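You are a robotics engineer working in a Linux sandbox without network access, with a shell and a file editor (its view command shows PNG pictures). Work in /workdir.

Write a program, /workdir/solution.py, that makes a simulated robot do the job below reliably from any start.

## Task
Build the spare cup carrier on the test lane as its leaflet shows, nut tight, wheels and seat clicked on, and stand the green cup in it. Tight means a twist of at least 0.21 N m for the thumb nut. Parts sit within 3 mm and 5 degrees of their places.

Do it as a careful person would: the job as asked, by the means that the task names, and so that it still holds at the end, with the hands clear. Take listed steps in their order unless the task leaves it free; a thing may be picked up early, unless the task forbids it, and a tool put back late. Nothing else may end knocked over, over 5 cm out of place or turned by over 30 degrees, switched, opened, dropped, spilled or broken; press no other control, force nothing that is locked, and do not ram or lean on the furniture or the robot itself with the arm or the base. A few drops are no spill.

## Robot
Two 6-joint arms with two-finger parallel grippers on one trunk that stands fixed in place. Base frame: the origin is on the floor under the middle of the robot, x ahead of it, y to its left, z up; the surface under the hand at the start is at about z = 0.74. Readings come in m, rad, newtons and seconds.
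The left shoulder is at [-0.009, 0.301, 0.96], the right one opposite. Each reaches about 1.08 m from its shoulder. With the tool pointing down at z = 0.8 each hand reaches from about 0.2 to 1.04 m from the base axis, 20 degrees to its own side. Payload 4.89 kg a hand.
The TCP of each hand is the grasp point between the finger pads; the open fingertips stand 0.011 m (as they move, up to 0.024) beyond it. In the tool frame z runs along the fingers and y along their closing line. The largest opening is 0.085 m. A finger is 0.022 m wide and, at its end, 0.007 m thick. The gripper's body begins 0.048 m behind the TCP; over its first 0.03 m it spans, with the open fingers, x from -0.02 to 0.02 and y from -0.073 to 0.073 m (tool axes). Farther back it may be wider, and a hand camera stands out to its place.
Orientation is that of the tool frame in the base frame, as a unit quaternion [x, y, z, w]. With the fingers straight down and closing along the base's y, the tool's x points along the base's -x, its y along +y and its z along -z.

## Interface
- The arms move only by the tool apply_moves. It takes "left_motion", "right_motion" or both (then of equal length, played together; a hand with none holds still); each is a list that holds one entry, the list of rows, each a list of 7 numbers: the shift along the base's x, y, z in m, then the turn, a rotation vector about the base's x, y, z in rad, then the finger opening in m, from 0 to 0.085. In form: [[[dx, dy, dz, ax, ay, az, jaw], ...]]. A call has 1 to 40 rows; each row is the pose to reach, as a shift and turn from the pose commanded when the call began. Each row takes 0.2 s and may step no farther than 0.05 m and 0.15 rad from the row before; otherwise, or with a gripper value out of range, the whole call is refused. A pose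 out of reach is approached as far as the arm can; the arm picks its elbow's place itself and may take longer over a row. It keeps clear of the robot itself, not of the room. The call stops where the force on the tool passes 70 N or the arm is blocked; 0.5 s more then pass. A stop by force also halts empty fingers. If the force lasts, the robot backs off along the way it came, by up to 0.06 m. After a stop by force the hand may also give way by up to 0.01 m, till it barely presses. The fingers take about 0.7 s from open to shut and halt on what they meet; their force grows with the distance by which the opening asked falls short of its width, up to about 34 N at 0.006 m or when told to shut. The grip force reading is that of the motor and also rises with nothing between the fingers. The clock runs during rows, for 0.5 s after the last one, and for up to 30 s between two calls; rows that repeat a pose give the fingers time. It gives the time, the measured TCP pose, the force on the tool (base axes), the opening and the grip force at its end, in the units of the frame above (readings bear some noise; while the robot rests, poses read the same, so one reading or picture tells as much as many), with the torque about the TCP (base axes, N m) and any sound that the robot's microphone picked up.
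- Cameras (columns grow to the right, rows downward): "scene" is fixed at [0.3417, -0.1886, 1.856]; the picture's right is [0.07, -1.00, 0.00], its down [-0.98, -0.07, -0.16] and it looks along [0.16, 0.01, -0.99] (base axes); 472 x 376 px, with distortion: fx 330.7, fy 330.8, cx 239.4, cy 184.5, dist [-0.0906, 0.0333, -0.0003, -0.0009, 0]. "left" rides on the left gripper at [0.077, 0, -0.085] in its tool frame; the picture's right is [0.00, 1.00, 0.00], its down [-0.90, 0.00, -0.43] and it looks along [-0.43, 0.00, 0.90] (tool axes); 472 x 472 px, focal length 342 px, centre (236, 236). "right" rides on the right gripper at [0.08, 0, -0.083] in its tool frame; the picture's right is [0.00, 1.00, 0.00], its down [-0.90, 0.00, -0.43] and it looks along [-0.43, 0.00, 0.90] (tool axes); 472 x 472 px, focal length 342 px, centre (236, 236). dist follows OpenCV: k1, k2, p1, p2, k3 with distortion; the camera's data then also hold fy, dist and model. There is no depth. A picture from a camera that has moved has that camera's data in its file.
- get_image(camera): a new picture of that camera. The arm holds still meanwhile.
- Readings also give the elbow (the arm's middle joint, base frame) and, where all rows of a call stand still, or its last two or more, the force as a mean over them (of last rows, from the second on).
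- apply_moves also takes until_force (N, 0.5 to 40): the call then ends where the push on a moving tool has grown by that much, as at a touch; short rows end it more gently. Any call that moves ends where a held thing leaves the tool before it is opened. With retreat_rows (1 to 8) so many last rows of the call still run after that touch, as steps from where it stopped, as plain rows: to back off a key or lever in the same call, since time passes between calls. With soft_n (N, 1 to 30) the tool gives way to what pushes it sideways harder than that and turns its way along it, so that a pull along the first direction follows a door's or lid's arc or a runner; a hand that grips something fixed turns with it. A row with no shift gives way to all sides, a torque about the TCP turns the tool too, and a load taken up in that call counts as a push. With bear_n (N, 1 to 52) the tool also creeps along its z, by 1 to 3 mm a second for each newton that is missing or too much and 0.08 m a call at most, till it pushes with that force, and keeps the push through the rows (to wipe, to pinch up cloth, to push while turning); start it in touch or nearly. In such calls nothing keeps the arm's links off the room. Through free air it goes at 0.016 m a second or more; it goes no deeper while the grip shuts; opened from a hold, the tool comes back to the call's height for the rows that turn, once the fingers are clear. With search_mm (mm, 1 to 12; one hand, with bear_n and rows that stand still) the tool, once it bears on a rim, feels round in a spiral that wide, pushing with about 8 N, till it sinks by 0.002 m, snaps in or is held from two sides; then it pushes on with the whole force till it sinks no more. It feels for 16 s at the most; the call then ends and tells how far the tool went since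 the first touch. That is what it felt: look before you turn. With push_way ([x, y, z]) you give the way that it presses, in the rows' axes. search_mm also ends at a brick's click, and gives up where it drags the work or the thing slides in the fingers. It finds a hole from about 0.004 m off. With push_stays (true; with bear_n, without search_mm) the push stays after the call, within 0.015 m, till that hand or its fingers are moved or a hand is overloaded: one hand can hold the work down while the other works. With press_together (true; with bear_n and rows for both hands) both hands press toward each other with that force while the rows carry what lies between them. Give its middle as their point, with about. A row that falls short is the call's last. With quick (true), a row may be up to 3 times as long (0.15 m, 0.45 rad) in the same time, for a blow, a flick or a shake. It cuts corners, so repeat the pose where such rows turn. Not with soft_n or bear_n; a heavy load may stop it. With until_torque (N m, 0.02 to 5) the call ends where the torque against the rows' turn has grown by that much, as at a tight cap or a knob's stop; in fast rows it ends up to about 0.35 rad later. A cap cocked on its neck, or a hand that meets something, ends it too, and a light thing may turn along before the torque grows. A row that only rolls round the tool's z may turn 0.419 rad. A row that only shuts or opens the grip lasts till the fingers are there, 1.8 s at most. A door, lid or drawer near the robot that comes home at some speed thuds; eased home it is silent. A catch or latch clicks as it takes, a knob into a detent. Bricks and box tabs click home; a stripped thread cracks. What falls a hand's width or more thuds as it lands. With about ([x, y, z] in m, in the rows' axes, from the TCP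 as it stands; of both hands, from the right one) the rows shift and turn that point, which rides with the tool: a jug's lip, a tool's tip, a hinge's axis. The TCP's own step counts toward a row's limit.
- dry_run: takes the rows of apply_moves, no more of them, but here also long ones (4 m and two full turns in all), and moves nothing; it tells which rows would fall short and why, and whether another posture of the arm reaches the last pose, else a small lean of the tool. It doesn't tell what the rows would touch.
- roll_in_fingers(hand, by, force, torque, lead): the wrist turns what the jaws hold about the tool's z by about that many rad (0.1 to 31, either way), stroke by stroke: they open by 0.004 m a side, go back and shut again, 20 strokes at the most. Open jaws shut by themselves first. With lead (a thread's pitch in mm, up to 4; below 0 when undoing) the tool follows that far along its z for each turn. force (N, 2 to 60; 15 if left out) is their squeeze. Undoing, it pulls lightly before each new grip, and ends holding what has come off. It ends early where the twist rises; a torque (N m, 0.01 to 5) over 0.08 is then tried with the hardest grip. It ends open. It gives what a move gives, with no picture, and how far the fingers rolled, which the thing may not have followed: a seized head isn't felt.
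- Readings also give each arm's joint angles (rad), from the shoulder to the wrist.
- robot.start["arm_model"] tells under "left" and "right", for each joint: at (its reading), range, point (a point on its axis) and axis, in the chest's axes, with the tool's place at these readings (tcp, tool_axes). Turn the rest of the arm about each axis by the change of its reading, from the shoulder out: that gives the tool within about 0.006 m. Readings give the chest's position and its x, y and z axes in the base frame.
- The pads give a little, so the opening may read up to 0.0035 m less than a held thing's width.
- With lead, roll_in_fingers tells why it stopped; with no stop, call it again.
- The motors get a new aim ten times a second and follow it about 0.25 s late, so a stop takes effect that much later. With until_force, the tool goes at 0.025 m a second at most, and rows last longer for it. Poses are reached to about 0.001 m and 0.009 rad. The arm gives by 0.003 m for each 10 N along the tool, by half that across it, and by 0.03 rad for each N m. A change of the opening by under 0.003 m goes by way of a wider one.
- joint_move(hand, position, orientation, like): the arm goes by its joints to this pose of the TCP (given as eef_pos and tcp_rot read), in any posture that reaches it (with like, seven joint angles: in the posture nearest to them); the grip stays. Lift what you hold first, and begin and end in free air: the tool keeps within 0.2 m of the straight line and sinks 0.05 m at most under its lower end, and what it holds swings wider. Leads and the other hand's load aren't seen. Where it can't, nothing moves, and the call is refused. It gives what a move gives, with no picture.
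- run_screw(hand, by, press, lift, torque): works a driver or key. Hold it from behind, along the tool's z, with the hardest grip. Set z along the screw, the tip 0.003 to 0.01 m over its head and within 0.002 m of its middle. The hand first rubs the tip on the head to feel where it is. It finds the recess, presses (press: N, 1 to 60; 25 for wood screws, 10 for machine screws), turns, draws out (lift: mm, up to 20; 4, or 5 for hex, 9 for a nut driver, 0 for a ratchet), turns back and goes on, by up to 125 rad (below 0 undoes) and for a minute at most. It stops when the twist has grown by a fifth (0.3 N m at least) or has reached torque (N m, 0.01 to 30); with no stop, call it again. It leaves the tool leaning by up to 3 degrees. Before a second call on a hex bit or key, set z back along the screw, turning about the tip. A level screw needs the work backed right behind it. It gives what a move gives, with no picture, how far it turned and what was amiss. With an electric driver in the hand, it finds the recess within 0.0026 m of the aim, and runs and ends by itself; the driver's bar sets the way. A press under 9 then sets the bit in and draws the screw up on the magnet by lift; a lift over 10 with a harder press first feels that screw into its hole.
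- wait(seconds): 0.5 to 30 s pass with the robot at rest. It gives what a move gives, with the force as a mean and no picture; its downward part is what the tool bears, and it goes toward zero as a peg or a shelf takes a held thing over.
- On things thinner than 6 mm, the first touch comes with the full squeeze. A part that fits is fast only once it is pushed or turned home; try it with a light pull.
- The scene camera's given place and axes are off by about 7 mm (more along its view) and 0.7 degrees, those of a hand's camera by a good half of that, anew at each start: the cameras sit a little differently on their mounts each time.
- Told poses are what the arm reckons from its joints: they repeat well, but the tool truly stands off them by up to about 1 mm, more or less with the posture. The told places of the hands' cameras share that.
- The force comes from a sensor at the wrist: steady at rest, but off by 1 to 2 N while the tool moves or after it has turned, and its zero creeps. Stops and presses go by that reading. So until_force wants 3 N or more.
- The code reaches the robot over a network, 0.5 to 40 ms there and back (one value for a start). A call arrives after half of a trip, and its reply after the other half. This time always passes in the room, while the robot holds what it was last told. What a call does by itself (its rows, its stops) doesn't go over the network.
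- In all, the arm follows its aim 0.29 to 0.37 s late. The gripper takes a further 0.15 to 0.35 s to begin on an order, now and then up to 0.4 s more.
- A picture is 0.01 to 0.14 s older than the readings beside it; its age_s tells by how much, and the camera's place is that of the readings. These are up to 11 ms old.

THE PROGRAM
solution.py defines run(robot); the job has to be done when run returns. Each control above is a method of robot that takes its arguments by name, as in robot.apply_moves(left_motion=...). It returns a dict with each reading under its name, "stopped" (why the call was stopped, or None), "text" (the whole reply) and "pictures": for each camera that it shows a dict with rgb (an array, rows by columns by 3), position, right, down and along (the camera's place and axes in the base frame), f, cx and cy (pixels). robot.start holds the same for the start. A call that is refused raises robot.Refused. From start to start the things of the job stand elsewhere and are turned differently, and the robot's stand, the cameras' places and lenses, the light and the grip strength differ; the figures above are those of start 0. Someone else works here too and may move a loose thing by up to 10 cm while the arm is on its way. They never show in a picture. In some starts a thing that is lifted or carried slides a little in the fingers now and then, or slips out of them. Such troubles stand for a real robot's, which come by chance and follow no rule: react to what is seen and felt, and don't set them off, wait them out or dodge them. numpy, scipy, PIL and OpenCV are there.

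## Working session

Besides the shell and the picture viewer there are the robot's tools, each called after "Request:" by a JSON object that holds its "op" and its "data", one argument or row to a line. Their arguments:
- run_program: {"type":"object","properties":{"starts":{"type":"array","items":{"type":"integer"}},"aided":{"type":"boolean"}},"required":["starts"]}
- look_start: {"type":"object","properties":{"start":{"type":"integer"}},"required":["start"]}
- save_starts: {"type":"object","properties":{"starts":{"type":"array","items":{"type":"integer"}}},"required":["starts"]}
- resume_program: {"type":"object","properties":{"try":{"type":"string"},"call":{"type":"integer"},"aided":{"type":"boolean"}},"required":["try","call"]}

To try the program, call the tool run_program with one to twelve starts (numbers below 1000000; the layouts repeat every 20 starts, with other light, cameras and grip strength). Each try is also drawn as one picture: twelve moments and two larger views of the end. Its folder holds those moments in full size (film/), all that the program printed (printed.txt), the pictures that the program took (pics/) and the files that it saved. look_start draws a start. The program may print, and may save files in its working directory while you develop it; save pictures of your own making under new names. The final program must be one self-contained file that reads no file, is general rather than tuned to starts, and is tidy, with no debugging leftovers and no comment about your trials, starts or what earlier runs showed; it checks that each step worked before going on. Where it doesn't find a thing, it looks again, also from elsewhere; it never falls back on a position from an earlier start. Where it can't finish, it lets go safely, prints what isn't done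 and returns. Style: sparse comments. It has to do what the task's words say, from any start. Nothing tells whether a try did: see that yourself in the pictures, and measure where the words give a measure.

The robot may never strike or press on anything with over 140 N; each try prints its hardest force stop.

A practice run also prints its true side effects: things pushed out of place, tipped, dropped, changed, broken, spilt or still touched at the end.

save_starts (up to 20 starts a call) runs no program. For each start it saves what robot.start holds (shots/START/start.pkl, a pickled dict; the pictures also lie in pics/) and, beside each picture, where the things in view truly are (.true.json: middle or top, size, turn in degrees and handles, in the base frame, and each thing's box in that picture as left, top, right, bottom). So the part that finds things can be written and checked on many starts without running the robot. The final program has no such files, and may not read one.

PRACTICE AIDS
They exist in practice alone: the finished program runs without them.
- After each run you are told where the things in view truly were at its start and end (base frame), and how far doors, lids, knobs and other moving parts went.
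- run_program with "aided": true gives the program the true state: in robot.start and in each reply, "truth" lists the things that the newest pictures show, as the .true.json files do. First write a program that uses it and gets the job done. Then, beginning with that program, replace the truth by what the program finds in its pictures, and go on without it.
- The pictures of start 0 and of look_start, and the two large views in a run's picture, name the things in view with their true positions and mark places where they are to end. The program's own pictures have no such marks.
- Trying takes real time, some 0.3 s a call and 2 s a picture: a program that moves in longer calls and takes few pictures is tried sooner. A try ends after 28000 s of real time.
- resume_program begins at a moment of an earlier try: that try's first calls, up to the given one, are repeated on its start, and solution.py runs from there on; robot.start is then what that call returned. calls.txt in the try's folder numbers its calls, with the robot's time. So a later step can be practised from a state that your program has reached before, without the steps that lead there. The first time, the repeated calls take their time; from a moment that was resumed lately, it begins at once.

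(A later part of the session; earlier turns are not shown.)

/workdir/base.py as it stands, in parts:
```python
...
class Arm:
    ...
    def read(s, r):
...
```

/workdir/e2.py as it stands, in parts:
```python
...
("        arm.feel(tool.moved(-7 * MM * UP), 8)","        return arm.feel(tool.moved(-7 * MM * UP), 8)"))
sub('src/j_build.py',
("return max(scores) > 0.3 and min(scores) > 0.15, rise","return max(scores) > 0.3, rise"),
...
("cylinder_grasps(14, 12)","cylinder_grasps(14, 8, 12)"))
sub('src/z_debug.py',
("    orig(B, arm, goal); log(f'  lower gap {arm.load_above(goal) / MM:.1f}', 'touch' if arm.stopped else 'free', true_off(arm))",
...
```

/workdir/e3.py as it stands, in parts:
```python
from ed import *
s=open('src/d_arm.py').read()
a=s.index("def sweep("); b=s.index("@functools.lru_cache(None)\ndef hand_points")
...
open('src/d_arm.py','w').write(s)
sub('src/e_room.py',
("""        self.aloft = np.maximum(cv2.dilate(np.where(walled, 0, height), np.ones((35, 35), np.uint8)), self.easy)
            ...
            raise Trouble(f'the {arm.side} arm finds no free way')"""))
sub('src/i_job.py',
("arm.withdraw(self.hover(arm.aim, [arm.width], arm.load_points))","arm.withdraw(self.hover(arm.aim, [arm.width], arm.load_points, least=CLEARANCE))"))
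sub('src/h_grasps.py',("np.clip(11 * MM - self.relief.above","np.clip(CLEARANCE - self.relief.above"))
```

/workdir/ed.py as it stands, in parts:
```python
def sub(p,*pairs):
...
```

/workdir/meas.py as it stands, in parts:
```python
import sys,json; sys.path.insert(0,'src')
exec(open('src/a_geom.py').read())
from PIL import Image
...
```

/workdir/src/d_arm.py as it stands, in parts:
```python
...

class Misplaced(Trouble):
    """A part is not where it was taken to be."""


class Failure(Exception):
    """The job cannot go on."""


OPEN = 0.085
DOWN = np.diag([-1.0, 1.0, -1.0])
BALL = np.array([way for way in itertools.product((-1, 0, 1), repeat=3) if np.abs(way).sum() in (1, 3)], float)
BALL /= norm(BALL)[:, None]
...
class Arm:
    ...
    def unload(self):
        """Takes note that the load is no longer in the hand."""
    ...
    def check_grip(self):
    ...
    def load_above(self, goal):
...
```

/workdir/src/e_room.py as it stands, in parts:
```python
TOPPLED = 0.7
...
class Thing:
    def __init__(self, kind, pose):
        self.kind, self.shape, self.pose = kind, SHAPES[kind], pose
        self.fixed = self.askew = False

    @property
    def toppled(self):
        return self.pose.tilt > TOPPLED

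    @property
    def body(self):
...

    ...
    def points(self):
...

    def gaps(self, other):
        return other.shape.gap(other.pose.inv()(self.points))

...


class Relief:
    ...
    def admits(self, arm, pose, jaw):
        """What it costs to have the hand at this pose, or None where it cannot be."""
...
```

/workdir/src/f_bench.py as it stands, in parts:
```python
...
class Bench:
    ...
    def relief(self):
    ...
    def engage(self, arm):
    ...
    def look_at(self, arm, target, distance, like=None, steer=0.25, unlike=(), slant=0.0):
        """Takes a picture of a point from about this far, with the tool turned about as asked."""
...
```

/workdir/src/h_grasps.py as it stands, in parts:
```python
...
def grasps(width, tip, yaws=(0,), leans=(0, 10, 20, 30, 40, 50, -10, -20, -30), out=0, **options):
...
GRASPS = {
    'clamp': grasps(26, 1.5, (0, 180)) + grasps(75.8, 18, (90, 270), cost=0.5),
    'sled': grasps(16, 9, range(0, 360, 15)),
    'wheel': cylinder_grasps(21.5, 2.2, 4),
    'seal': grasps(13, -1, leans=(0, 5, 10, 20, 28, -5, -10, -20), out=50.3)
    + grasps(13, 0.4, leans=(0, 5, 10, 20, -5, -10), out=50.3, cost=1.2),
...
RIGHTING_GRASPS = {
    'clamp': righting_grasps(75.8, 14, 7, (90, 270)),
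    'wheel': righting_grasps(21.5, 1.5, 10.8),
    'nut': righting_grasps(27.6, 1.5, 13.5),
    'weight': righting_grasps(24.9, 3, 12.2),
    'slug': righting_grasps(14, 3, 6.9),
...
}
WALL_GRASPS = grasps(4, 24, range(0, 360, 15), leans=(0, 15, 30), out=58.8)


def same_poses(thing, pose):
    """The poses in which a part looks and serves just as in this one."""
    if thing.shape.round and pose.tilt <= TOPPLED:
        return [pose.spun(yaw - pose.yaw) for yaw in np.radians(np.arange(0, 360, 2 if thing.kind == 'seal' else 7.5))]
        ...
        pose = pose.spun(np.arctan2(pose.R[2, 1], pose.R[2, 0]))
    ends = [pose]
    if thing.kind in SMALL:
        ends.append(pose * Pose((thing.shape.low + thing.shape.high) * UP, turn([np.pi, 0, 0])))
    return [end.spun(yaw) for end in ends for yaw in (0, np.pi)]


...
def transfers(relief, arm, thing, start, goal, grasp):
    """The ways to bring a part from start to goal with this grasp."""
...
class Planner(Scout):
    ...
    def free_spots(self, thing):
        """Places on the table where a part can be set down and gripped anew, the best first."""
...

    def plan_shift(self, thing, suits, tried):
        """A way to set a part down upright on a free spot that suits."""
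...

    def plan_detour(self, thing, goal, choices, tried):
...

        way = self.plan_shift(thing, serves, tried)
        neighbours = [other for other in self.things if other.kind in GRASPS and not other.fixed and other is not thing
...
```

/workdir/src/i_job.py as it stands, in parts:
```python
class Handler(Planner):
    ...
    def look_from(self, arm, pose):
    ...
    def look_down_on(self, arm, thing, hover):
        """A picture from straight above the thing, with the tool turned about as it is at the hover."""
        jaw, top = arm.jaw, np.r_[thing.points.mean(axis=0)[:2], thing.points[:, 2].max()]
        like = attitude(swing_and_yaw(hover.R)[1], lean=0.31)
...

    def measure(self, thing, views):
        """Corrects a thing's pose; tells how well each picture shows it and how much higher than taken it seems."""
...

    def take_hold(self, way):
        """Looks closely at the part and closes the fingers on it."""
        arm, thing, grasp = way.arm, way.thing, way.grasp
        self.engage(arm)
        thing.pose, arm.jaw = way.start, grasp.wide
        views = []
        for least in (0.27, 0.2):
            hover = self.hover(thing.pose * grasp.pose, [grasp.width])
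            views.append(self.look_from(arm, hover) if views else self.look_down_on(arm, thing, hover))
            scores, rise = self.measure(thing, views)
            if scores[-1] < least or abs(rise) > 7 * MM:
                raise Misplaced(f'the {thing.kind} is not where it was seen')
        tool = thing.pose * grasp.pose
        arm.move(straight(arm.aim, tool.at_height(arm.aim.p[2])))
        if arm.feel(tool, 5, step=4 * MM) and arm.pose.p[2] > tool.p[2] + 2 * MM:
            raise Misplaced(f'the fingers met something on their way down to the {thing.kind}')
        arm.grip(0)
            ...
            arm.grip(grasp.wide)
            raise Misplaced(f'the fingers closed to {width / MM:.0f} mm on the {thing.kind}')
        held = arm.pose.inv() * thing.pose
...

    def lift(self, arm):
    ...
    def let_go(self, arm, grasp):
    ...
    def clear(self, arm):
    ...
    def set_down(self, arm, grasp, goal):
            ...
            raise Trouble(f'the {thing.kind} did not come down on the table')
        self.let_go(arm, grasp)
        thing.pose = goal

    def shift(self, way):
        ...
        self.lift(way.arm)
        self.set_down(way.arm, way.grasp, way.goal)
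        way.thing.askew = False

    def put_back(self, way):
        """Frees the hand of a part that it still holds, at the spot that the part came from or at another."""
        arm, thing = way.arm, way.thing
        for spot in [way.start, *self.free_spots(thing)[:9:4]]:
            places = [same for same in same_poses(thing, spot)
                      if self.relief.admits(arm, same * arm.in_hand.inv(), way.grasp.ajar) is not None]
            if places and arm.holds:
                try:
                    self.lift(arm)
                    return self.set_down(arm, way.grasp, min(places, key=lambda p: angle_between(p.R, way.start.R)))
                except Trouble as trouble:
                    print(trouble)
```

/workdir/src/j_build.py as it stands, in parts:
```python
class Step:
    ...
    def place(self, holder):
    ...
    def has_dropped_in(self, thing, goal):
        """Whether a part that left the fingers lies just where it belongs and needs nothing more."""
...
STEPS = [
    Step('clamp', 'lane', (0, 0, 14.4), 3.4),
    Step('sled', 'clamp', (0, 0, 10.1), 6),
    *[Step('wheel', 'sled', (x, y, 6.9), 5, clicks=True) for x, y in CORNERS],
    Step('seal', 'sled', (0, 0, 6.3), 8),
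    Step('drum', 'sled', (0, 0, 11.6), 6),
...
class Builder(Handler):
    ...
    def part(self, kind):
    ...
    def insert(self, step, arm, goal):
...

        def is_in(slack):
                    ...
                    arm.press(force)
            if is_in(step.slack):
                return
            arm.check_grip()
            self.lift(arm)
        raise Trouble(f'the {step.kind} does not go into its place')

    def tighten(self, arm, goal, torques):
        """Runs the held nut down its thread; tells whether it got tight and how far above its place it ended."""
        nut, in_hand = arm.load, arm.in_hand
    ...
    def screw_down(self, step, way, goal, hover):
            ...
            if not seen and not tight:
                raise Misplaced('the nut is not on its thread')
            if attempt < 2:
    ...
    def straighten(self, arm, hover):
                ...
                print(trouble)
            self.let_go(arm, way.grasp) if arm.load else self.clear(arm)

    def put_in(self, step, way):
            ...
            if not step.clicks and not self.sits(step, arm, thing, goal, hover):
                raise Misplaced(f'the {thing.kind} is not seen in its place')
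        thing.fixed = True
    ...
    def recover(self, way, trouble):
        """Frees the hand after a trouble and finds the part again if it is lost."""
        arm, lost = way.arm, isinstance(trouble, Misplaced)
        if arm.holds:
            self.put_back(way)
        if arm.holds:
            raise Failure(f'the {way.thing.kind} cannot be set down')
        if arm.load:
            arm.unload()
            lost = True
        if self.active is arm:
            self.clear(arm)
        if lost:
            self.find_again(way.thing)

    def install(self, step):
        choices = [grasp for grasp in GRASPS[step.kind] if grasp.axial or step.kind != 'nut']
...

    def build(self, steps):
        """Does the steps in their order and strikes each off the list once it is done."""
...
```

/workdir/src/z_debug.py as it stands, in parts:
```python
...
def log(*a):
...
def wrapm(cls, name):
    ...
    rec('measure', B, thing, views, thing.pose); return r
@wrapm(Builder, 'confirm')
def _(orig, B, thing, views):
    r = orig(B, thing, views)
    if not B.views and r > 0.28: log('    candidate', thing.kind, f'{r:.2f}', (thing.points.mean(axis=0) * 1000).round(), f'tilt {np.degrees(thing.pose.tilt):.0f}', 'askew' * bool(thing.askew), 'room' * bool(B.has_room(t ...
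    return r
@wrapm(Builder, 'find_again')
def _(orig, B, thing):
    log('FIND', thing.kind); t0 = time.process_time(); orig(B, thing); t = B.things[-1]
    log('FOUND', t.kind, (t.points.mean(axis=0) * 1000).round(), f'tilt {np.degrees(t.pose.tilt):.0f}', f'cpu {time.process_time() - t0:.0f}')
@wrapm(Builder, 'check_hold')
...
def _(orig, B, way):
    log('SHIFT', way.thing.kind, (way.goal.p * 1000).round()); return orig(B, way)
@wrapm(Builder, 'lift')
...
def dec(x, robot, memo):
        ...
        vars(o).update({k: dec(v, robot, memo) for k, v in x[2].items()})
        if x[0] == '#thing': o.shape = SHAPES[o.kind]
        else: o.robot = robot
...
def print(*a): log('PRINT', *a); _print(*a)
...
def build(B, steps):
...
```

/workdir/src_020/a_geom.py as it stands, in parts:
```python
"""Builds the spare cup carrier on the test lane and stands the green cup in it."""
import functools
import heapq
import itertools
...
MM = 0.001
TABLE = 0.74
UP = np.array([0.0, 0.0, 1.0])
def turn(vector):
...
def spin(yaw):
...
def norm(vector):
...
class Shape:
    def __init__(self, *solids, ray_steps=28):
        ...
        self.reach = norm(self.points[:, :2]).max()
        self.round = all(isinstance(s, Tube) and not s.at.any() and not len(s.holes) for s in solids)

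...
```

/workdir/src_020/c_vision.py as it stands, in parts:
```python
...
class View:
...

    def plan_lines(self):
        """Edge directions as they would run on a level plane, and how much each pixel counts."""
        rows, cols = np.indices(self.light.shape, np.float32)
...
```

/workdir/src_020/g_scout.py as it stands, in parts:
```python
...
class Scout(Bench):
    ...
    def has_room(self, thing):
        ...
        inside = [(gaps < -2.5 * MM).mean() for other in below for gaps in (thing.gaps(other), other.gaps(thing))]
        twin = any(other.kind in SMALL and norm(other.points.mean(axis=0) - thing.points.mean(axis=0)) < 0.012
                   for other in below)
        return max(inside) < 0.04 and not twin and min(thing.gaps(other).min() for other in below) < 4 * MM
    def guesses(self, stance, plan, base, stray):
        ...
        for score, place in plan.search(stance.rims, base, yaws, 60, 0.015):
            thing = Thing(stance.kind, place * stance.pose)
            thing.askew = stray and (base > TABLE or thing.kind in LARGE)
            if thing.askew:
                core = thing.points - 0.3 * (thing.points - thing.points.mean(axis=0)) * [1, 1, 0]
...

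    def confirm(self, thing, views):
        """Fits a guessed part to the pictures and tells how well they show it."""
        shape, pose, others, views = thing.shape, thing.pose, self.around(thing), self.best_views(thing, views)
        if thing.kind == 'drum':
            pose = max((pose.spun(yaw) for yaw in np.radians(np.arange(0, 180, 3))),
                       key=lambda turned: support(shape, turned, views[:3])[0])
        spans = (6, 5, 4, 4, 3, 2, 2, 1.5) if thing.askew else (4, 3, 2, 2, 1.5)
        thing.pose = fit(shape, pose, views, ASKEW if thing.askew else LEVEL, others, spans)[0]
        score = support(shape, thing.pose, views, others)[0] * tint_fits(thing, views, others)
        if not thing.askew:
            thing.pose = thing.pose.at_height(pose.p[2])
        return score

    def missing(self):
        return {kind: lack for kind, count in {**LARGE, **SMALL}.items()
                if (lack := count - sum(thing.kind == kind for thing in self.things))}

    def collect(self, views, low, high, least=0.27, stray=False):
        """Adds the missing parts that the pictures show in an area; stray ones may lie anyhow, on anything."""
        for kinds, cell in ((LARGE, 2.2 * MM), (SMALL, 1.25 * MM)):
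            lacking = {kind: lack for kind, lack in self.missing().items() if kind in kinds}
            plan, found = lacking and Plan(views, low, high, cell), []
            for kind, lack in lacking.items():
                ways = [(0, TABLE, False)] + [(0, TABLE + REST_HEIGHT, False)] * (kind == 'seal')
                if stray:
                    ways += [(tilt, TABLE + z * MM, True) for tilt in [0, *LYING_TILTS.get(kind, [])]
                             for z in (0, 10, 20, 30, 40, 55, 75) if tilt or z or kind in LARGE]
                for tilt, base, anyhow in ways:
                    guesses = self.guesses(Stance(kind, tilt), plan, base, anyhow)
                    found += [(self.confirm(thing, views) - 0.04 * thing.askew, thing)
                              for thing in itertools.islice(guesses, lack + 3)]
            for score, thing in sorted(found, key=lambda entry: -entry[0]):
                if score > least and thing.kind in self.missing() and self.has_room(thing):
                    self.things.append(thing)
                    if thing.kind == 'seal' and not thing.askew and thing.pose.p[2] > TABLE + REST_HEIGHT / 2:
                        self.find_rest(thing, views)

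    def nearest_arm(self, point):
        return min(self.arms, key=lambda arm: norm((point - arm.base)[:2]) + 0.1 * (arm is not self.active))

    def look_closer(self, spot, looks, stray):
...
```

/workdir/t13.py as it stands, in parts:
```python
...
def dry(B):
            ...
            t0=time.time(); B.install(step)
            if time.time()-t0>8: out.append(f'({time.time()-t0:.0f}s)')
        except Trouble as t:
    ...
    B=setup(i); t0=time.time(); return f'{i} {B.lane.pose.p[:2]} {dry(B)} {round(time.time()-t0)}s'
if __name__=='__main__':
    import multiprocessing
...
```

```bash
cd /workdir && cat > e4.py <<'EOF'
from ed import *
# vision
sub('src/c_vision.py',
("""    def plan_lines(self):
""","""    def discount(self, bodies, backdrop):
        \"\"\"Dims the edges that known things account for, and all those within the backdrop's corners.\"\"\"
        known = np.zeros_like(self.lines)
        stamp = np.array(list(itertools.product(np.arange(-3, 3.1, 0.7), np.arange(-5, 5.1, 0.7)))) @ [1, 1j]
        for body in bodies:
            _, uv, normal = self.edges(*body, [other for other in bodies if other is not body])
            normal = (normal @ [1, 1j])[:, None]
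            spots = (uv @ [1, 1j])[:, None] + normal * stamp
            rows, cols = (np.clip(np.rint(k).astype(int), 0, size - 1)
                          for k, size in zip((spots.imag, spots.real), known.shape))
            known[rows, cols] = normal ** 2
        dim = np.uint8((self.lines * known.conj()).real > 0.7 * np.abs(self.lines))
        ahead = backdrop[self.pose.inv()(backdrop)[:, 2] > 0.03]
        if len(ahead) > 2:
            cv2.fillConvexPoly(dim, cv2.convexHull(np.int32(self.pixels(ahead))), 1)
        self.lines[dim > 0] *= 0.3

    def plan_lines(self):
"""))
sub('src/d_arm.py',
('''class Misplaced(Trouble):
    """A part is not where it was taken to be."""
''','''class Misplaced(Trouble):
    """A part is not where it was taken to be."""

    def __init__(self, thing, why='is not where it was seen'):
        super().__init__(f'the {thing.kind} {why}')
        self.thing = thing


class UpsideDown(Trouble):
    """A part that looks the same both ways up does not take hold."""
'''))
sub('src/a_geom.py',
("""        self.round = all(""","""        self.end_for_end = Pose((self.low + self.high) * UP, turn([np.pi, 0, 0]))
        self.round = all("""))
sub('src/e_room.py',
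("self.fixed = self.askew = False","self.fixed = self.askew = self.has_fallen = False"),
("""    def gaps(self, other):""","""    @property
    def middle(self):
        return self.pose((self.shape.low + self.shape.high) / 2 * UP)

    def gaps(self, other):"""))
s=open('src/g_scout.py').read()
a=s.index("    def confirm(self"); 
s=s[:a]+'''    def confirm(self, thing, views):
        """Fits a guessed part to the pictures and tells how well they show it."""
        shape, pose, others, views = thing.shape, thing.pose, self.around(thing), self.best_views(thing, views)
        if thing.kind == 'drum':
            pose = max((pose.spun(yaw) for yaw in np.radians(np.arange(0, 180, 3))),
                       key=lambda turned: support(shape, turned, views[:3])[0])
        spans = (6, 5, 4, 4, 3, 2, 2, 1.5) if thing.askew else (4, 3, 2, 2, 1.5)
        thing.pose = fit(shape, pose, views, ASKEW if thing.askew else LEVEL, others, spans)[0]
        score = support(shape, thing.pose, views, others)[0] * tint_fits(thing, views, others)
        if not thing.askew:
            thing.pose = thing.pose.at_height(pose.p[2])
        return score

    def try_tilts(self, thing, views):
        """The best fit of a part that may lean on something, with its score."""
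        shifts = np.array(list(itertools.product(*[np.arange(-6, 7, 2)] * 2, np.arange(-12, 13, 3)))) * MM
        options = []
        for tilt, heading in itertools.product((0.15, 0.3, 0.5), np.radians(np.arange(0, 360, 45))):
            pose = Pose(thing.middle, turn(tilt * spin(heading)[0])) * thing.pose.moved(-thing.middle)
            scores = support(thing.shape, pose, views, shifts=shifts)
            options.append((scores.max(), Thing(thing.kind, pose.moved(shifts[scores.argmax()]), askew=True)))
        best = sorted(options, key=lambda option: -option[0])[:3]
        return max(((self.confirm(leant, views) - 0.05, leant) for _, leant in best), key=lambda option: option[0])

    def missing(self):
        return {kind: lack for kind, count in {**LARGE, **SMALL}.items()
                if (lack := count - sum(thing.kind == kind for thing in self.things))}

    def candidates(self, kinds, views, middle, half, stray):
        """Guesses at missing parts in an area, the best first; stray ones may lie anyhow, on anything."""
        lacking, found = {kind: lack for kind, lack in self.missing().items() if kind in kinds}, []
        plan = lacking and Plan(views, middle[:2] - half, middle[:2] + half, (1.25 if kinds is SMALL else 2.2) * MM)
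        for kind, lack in lacking.items():
            ways = [(0, TABLE, False)] + [(0, TABLE + REST_HEIGHT, False)] * (kind == 'seal')
            if stray:
                ways += [(tilt, TABLE + z * MM, True) for tilt in [0, *LYING_TILTS.get(kind, [])]
                         for z in (0, 7, 14, 23, 31, 40, 48, 57, 67, 77) if tilt or z or kind in LARGE]
            for tilt, base, anyhow in ways:
                guesses = self.guesses(Stance(kind, tilt), plan, base, anyhow)
                found += [(self.confirm(thing, views) - 0.04 * thing.askew, thing)
                          for thing in itertools.islice(guesses, lack + 3 - 2 * anyhow)]
        return sorted(found, key=lambda entry: -entry[0])

    def collect(self, views, middle, half, least, stray=False):
        """Adds the missing parts that the pictures show in an area."""
        for kinds in (LARGE, SMALL):
            found = self.candidates(kinds, views, middle, half, stray)
            found += [self.try_tilts(thing, views) for _, thing in found[:3 * stray]]
            for score, thing in sorted(found, key=lambda entry: -entry[0]):
                if score > least and thing.kind in self.missing() and self.has_room(thing):
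                    self.things.append(thing)
                    if thing.kind == 'seal' and not thing.askew and thing.pose.p[2] > TABLE + REST_HEIGHT / 2:
                        self.find_rest(thing, views)

    def look_around(self, spot, distance, slants):
        """Pictures of a spot from several sides, in which the known things are dimmed."""
        arm, views = min(self.arms, key=lambda a: norm((spot - a.base)[:2]) + 0.1 * (a is not self.active)), []
        for slant in slants:
            with contextlib.suppress(Trouble):
                views.append(self.look_at(arm, spot, distance, unlike=views, slant=slant))
        backdrop = self.leaflet.points if self.leaflet else np.zeros((0, 3))
        for view in views:
            view.discount([thing.body for thing in self.standing], backdrop)
        return views

    def search_near(self, spot, distance, slants, stray, followed):
        """Looks for the missing parts round a spot, and follows up the best leads from close by."""
        views = self.look_around(spot, distance, slants)
        leads = [lead for kinds in (LARGE, SMALL) if views for lead in self.candidates(kinds, views, spot, 0.2, stray)]
        fresh = (thing for score, thing in leads if score > 0.24 and thing.kind in self.missing()
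                 and all(norm(thing.middle - place) > 0.03 for place in followed))
        for thing in itertools.islice(fresh, 4):
            followed.append(thing.middle)
            size = max(thing.shape.reach, thing.shape.high / 2)
            views = self.look_around(thing.middle, 0.16 + size, (0, 0.45, 0.45))
            if len(views) > 1:
                self.collect(views, thing.middle, size + 0.04, least=0.36, stray=stray)

    def search_table(self, near, stray=False):
        """Looks over the table, closer each time, till all parts are known."""
        for distance, slants in ((0.28, (0, 0.3)), (0.23, (0.4, 0.3))):
            step, followed = 0.8 * distance, []
            grid = itertools.product(np.arange(-0.3, 0.35, step), np.arange(-0.42, 0.55, step), [0])
            for spot in [near, *sorted(self.lane.pose.p + list(grid), key=lambda spot: norm(spot - near))]:
                if self.missing():
                    self.search_near(spot, distance, slants, stray, followed)
        if self.missing():
            raise Failure('not found: ' + ', '.join(self.missing()))

    def find_parts(self):
        self.collect(self.views, self.lane.pose.p - [0, 0.03, 0], np.array([0.38, 0.51]), least=0.27)
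        self.search_table(self.lane.pose.p)
        self.views, self.headroom = [], 0
        self.field = cv2.convexHull(np.float32([thing.pose.p[:2] / MM for thing in self.things]))

    def find_again(self, thing):
        """Forgets where a part was and looks for it, first around that place."""
        self.things.remove(thing)
        self.headroom = thing.shape.high
        self.search_table(np.r_[thing.middle[:2], TABLE], stray=True)
        self.headroom = 0
        found = [other for other in self.things if other.kind == thing.kind][-1]
        found.has_fallen = thing.has_fallen or found.toppled
        if found.toppled and found.kind in SMALL and (found.middle - thing.middle)[:2] @ found.pose.R[:2, 2] < 0:
            found.pose = found.pose * found.shape.end_for_end  # what tips over points away from where it stood

    def check_places(self, views, but):
        """Makes sure that the loose parts in these pictures have not been moved."""
        shifts = np.array(list(itertools.product(range(-3, 4), range(-3, 4), [0]))) * MM
        for thing in self.standing:
            if thing.kind in self.PARTS and not thing.fixed and thing is not but:
                others = [other.body for other in self.standing if other is not thing]
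                showing = [view for view in views if view.sees(thing.points[::3], others).mean() > 0.6]
                if showing and support(thing.shape, thing.pose, showing[-1:], others, shifts).max() < 0.18:
                    raise Misplaced(thing)
'''.replace('self.PARTS','{**LARGE, **SMALL}')
open('src/g_scout.py','w').write(s)
sub('src/a_geom.py',("import functools\n","import contextlib\nimport copy\nimport functools\n"))
sub('src/e_room.py',("""    def __init__(self, kind, pose):
        self.kind, self.shape, self.pose = kind, SHAPES[kind], pose
        self.fixed = self.askew = self.has_fallen = False""","""    def __init__(self, kind, pose, askew=False):
        self.kind, self.shape, self.pose, self.askew = kind, SHAPES[kind], pose, askew
        self.fixed = self.has_fallen = False"""))
sub('src/g_scout.py',("""            thing = Thing(stance.kind, place * stance.pose)
            thing.askew = stray and (base > TABLE or thing.kind in LARGE)
""","""            thing = Thing(stance.kind, place * stance.pose, askew=stray and (base > TABLE or stance.kind in LARGE))
"""),
("""norm(other.points.mean(axis=0) - thing.points.mean(axis=0)) < 0.012
                   for other in below)""","""norm(other.middle - thing.middle) < 0.012 for other in below)"""))
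# grasps
sub('src/h_grasps.py',
("""WALL_GRASPS =""","""WALL_GRASPS ="""),
("""def same_poses(thing, pose):""","""def turning_grasps(kind):
    \"\"\"Grasps to lay a small part on its side or to turn it there: from either end, and square to its axis.\"\"\"
    shape, found = SHAPES[kind], list(RIGHTING_GRASPS[kind])
    for grasp in map(copy.copy, RIGHTING_GRASPS[kind]):
        grasp.pose = shape.end_for_end * grasp.pose
        found.append(grasp)
    for side in SIDES:
        found += grasps(found[0].width / MM, shape.high / 2 / MM - 11, leans=[90 * side],
                        aside=-side * (shape.reach / MM - 2.2), cost=-1.5)
    return found


def same_poses(thing, pose):"""),
("""    if thing.shape.round and pose.tilt <= TOPPLED:""","""    if thing.shape.round and min(pose.tilt, np.pi - pose.tilt) <= TOPPLED:"""),
("""    ends = [pose]
    if thing.kind in SMALL:
        ends.append(pose * Pose((thing.shape.low + thing.shape.high) * UP, turn([np.pi, 0, 0])))
    return [end.spun(yaw) for end in ends for yaw in (0, np.pi)]
""","""    return [pose, pose.spun(np.pi)]
"""))
s=open('src/h_grasps.py').read()
a=s.index("    def plan_shift(self"); b=s.index("        way = self.plan_shift(thing, serves, tried)")
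s=s[:a]+'''    def links(self, thing, start, goal, choices):
        return any(any(transfers(self.relief, arm, thing, start, goal, grasp)) for grasp in choices for arm in self.arms)

    def plan_onto(self, thing, places, choices, tried):
        if not any(self.relief.admits(arm, same * grasp.pose, grasp.wide) is not None
                   for grasp in choices for arm in self.arms for same in same_poses(thing, thing.pose)):
            return None
        return next(filter(None, (self.plan([thing], place, choices, tried) for place in places)), None)

    def plan_shift(self, thing, suits, tried):
        """A way to set a part down upright on a free spot that suits or, where that takes two goes, on its side."""
        spots, righting = self.free_spots(thing), RIGHTING_GRASPS.get(thing.kind, [])
        suited = itertools.islice(filter(suits, spots), 25)
        way = self.plan_onto(thing, suited, righting if thing.toppled else GRASPS[thing.kind], tried)
        if way is None and thing.toppled and thing.kind in SMALL:
            lying = Stance(thing.kind, 90).pose
            places = (place for spot in spots[:36:3] for heading in np.radians(np.arange(0, 360, 45))
                      if self.links(thing, place := spot.spun(heading) * lying, spot, righting))
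            way = self.plan_onto(thing, places, turning_grasps(thing.kind), tried)
        return way

    def plan_detour(self, thing, goal, choices, tried):
        """For a part that cannot go straight to its goal: a way to regrip it, or to move a neighbour aside."""
        def serves(spot):
            return self.links(thing, spot, goal, choices)

'''+s[b:]
open('src/h_grasps.py','w').write(s)
# handler
sub('src/i_job.py',
("""        jaw, top = arm.jaw, np.r_[thing.points.mean(axis=0)[:2], thing.points[:, 2].max()]""","""        jaw, top = arm.jaw, np.r_[thing.middle[:2], thing.points[:, 2].max()]"""),
("""        self.engage(arm)
        thing.pose, arm.jaw = way.start, grasp.wide
        views = []
        for least in (0.27, 0.2):
            hover = self.hover(thing.pose * grasp.pose, [grasp.width])
            views.append(self.look_from(arm, hover) if views else self.look_down_on(arm, thing, hover))
            scores, rise = self.measure(thing, views)
            if scores[-1] < least or abs(rise) > 7 * MM:
                raise Misplaced(f'the {thing.kind} is not where it was seen')
""","""        self.check_way(way)
        thing.pose, arm.jaw = way.start, grasp.wide
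        views = []
        for least in (0.27, 0.2):
            hover = self.hover(thing.pose * grasp.pose, [grasp.width])
            views.append(self.look_from(arm, hover) if views else self.look_down_on(arm, thing, hover))
            scores, rise = self.measure(thing, views)
            in_view = views[-1].sees(thing.points, self.around(thing)).mean() > 0.25
            if in_view and scores[-1] < least or abs(rise) > 7 * MM:
                raise Misplaced(thing)
        self.check_places(views, thing)
"""),
("""    def take_hold(self, way):""","""    def check_way(self, way):
        \"\"\"Looks over the stretch along which the part is to be carried.\"\"\"
        middle, length = (way.start.p + way.goal.p) / 2, norm(way.goal.p - way.start.p)
        views = []
        if length > 0.17:
            with contextlib.suppress(Trouble):
                views.append(self.look_at(way.arm, middle, 0.18 + 0.5 * length))
        self.check_places(views, way.thing)

    def take_hold(self, way):"""),
("raise Misplaced(f'the fingers met something on their way down to the {thing.kind}')","raise Misplaced(thing, 'or something near it stopped the fingers')"),
("raise Misplaced(f'the fingers closed to {width / MM:.0f} mm on the {thing.kind}')","raise Misplaced(thing, f'was missed; the fingers closed to {width / MM:.0f} mm')"),
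("""        self.let_go(arm, grasp)
        thing.pose = goal
""","""        self.let_go(arm, grasp)
        thing.pose, thing.askew = goal, False
"""),
("""        self.set_down(way.arm, way.grasp, way.goal)
        way.thing.askew = False
""","""        self.set_down(way.arm, way.grasp, way.goal)
"""),
("for spot in [way.start, *self.free_spots(thing)[:9:4]]:","for spot in [way.start][thing.askew:] + self.free_spots(thing)[:16:4]:"))
sub('src/j_build.py',
("""            if is_in(step.slack):
                return
            arm.check_grip()
            self.lift(arm)
""","""            if is_in(step.slack):
                arm.load.askew = False
                return
            arm.check_grip()
            if step.kind in ('wheel', 'nut') and arm.load.has_fallen and arm.load_above(goal) < step.slack:
                raise UpsideDown(f'the {step.kind} does not take hold, so it will be turned over')
            self.lift(arm)
"""),
("""        self.lift(arm)
        thing.askew = False
""","""        self.lift(arm)
"""),
("raise Misplaced('the nut is not on its thread')","raise Misplaced(nut, 'is not on its thread')"),
("raise Misplaced(f'the {thing.kind} is not seen in its place')","raise Misplaced(thing, 'is not seen in its place')"),
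("""        arm, lost = way.arm, isinstance(trouble, Misplaced)
        if arm.holds:
            self.put_back(way)
        if arm.holds:
            raise Failure(f'the {way.thing.kind} cannot be set down')
        if arm.load:
            arm.unload()
            lost = True
        if self.active is arm:
            self.clear(arm)
        if lost:
            self.find_again(way.thing)
""","""        arm, thing = way.arm, way.thing
        lost = trouble.thing if isinstance(trouble, Misplaced) else None
        if arm.holds:
            self.put_back(way)
        if arm.holds:
            raise Failure(f'the {thing.kind} cannot be set down')
        if arm.load:
            arm.unload()
            lost, thing.has_fallen = thing, True
        elif isinstance(trouble, UpsideDown):
            thing.pose = thing.pose * thing.shape.end_for_end
        if self.active is arm:
            self.clear(arm)
        if lost:
            self.find_again(lost)
"""))
s=open('src/j_build.py').read()
a=s.index("    def install(self"); b=s.index("    def build(self")
s=s[:a]+'''    def choose(self, spare, goal, tried):
        """The next transfer and what to do with it; a part that lies astray comes first, as it may be in the way."""
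        kind = spare[0].kind
        choices = [grasp for grasp in GRASPS[kind] if grasp.axial or kind != 'nut']
        astray = [thing for thing in spare if thing.toppled or thing.askew]
        for group in (astray, [thing for thing in spare if thing not in astray]):
            if way := self.plan([thing for thing in group if not thing.toppled], goal, choices, tried):
                return way, True
            for thing in group:
                if way := self.plan_detour(thing, goal, choices, tried):
                    return way, False
        raise Failure(f'there is no way to grip the {kind}')

    def install(self, step):
        tried = []
        for _ in range(20):
            spare = [thing for thing in self.things if thing.kind == step.kind and not thing.fixed]
            goal = step.place(self.part(step.holder))
            for thing in spare:
                if step.has_dropped_in(thing, goal):
                    thing.fixed, thing.askew, thing.pose = True, False, Pose([*thing.pose.p[:2], goal.p[2]], goal.R)
                    return
            way, to_goal = self.choose(spare, goal, tried)
            try:
                if to_goal:
                    self.put_in(step, way)
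                else:
                    self.shift(way)
            except Trouble as trouble:
                print(trouble)
                tried.append(way.start.R @ way.grasp.pose.R)
                self.recover(way, trouble)
            if way.thing.fixed:
                return
        raise Failure(f'the {step.kind} could not be put in its place')

'''+s[b:]
open('src/j_build.py','w').write(s)
sub('src/j_build.py',("""            self.let_go(arm, way.grasp) if arm.load else self.clear(arm)
""","""            if arm.load:
                self.let_go(arm, way.grasp)
            self.clear(arm)
"""))
sub('src/z_debug.py',
("""@wrapm(Builder, 'confirm')
def _(orig, B, thing, views):
    r = orig(B, thing, views)
    if not B.views and r > 0.28: log('    candidate', thing.kind, f'{r:.2f}', (thing.points.mean(axis=0) * 1000).round(), f'tilt {np.degrees(thing.pose.tilt):.0f}', 'askew' * bool(thing.askew), 'room' * bool(B.has_room(thing)))
    return r
""","""def cand(B, r, thing): return f"{thing.kind} {r:.2f} {(thing.middle * 1000).round()} tilt {np.degrees(thing.pose.tilt):.0f} {'askew' * bool(thing.askew)} {'room' * bool(B.has_room(thing))}"
@wrapm(Builder, 'candidates')
def _(orig, B, *a):
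    r = orig(B, *a)
    if not B.views and r: log('    candidates', '; '.join(cand(B, *c) for c in r[:4]))
    return r
@wrapm(Builder, 'try_tilts')
def _(orig, B, *a):
    r = orig(B, *a); log('    tilted', cand(B, *r)); return r
"""),
("log('FIND', thing.kind); t0 = time.process_time(); orig(B, thing); t = B.things[-1]","log('FIND', thing.kind, (thing.middle * 1000).round()); t0 = time.process_time(); orig(B, thing); t = [t for t in B.things if t.kind == thing.kind][-1]"),
("(t.points.mean(axis=0) * 1000).round(), f'tilt {np.degrees(t.pose.tilt):.0f}', f'cpu","(t.middle * 1000).round(), f'tilt {np.degrees(t.pose.tilt):.0f}', f'cpu"),
("log('SHIFT', way.thing.kind, (way.goal.p * 1000).round())","log('SHIFT', way.thing.kind, (way.goal.p * 1000).round(), f'tilt {np.degrees(way.start.tilt):.0f} -> {np.degrees(way.goal.tilt):.0f}')"),
("        if x[0] == '#thing': o.shape = SHAPES[o.kind]","        if x[0] == '#thing': o.shape = SHAPES[o.kind]; o.has_fallen = getattr(o, 'has_fallen', False)"))
EOF
python3 e4.py && ./build.sh && cat > t32.py <<'EOF'
import t13
from t13 import *
def one(i):
    out=[]; rng=np.random.default_rng(i)
    for kind,mode in (('wheel','flip'),('nut','flip'),('slug','lie'),('weight','lie')):
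        B=setup(i); step=next(s for s in STEPS if s.kind==kind)
        for s in STEPS[:STEPS.index(step)]:
            c=[t for t in B.things if t.kind==s.kind and not t.fixed]
            th=c[0] if c else Thing(s.kind,None)
            if not c: B.things.append(th)
            th.pose=s.place(B.part(s.holder)); th.fixed=True
        c=[t for t in B.things if t.kind==kind and not t.fixed]
        if not c: continue
        th=c[0]; th.pose=th.pose*th.shape.end_for_end if mode=='flip' else Pose(th.pose.p,spin(rng.uniform(0,7)))*Stance(kind,90).pose
        def desc(w): return f'{w.arm.side[0]}{180-np.degrees((w.start*w.grasp.pose).tilt):.0f}>{180-np.degrees((w.goal*w.grasp.pose).tilt):.0f}'
        def put_in(step,way): out.append('in' if way.thing is th else 'OTHER'); way.thing.pose=way.goal; way.thing.fixed=True
        def shift(way): out.append(f'{way.thing.kind if way.thing is not th else ""}{desc(way)}({np.degrees(way.goal.tilt):.0f})'); way.thing.pose=way.goal; B.active=way.arm
        B.put_in,B.shift=put_in,shift; out.append('| '+kind); t0=time.time()
        try: B.install(step)
        except Failure as f: out.append('FAIL')
        out.append(f'{time.time()-t0:.0f}s')
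    return f'{i} '+' '.join(out)
if __name__=='__main__':
    import multiprocessing
    cv2.setNumThreads(1)
    with multiprocessing.Pool() as p:
        for l in p.imap(one,list(map(int,sys.argv[1:])) or range(20)): print(l,flush=True)
EOF
OMP_NUM_THREADS=1 timeout 560 python3 t32.py 0 1 2 3 4 5 9 11 13 15
```

```text
1930 solution.py
0 | wheel cupr7>7(0) r36>54(90) r38>52(0) in 12s | nut r52>38(90) l23>67(0) in 1s | slug r38>52(0) OTHER 2s | weight r38>38(90) r38>52(0) OTHER 1s
1 | wheel r52>38(90) l23>67(0) in 2s | nut r52>38(90) r23>67(0) in 2s | slug r38>52(0) in 2s | weight r23>67(0) in 1s
2 | wheel r52>38(90) r30>60(0) OTHER 3s | nut r52>38(90) r30>60(0) in 5s | slug l23>67(0) in 2s | weight r38>52(0) in 1s
3 | wheel r67>23(90) r38>52(0) OTHER 3s | nut r52>38(90) l30>60(0) in 1s | slug r0>0(90) r38>52(0) in 1s | weight r38>52(0) in 1s
4 | wheel l36>54(90) r38>52(0) in 3s | nut l52>38(90) l38>52(0) in 2s | slug r23>67(0) OTHER 3s | weight r38>52(0) OTHER 1s
5 | wheel r52>38(90) r30>60(0) in 3s | nut r52>38(90) r62>28(0) in 1s | slug r38>38(90) r54>36(0) OTHER 2s | weight r38>38(90) r38>52(0) in 1s
9 | wheel r52>38(90) r30>60(0) OTHER 2s | nut l60>30(90) l38>52(0) in 1s | slug r38>52(0) in 2s | weight l0>0(90) l38>52(0) in 1s
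11 | wheel r52>38(90) l23>67(0) OTHER 2s | nut r52>38(90) r30>60(0) in 1s | slug r23>23(90) r38>52(0) in 2s | weight r38>52(0) OTHER 1s
13 | wheel r52>38(90) r54>36(0) OTHER 2s | nut r52>38(90) r38>52(0) in 1s | slug OTHER 2s | weight r38>52(0) in 1s
15 | wheel r60>30(90) r62>28(0) in 2s | nut r52>38(90) l30>60(0) in 1s | slug l62>28(0) in 2s | weight r23>23(90) r0>0(90) r62>28(0) OTHER 61s
```

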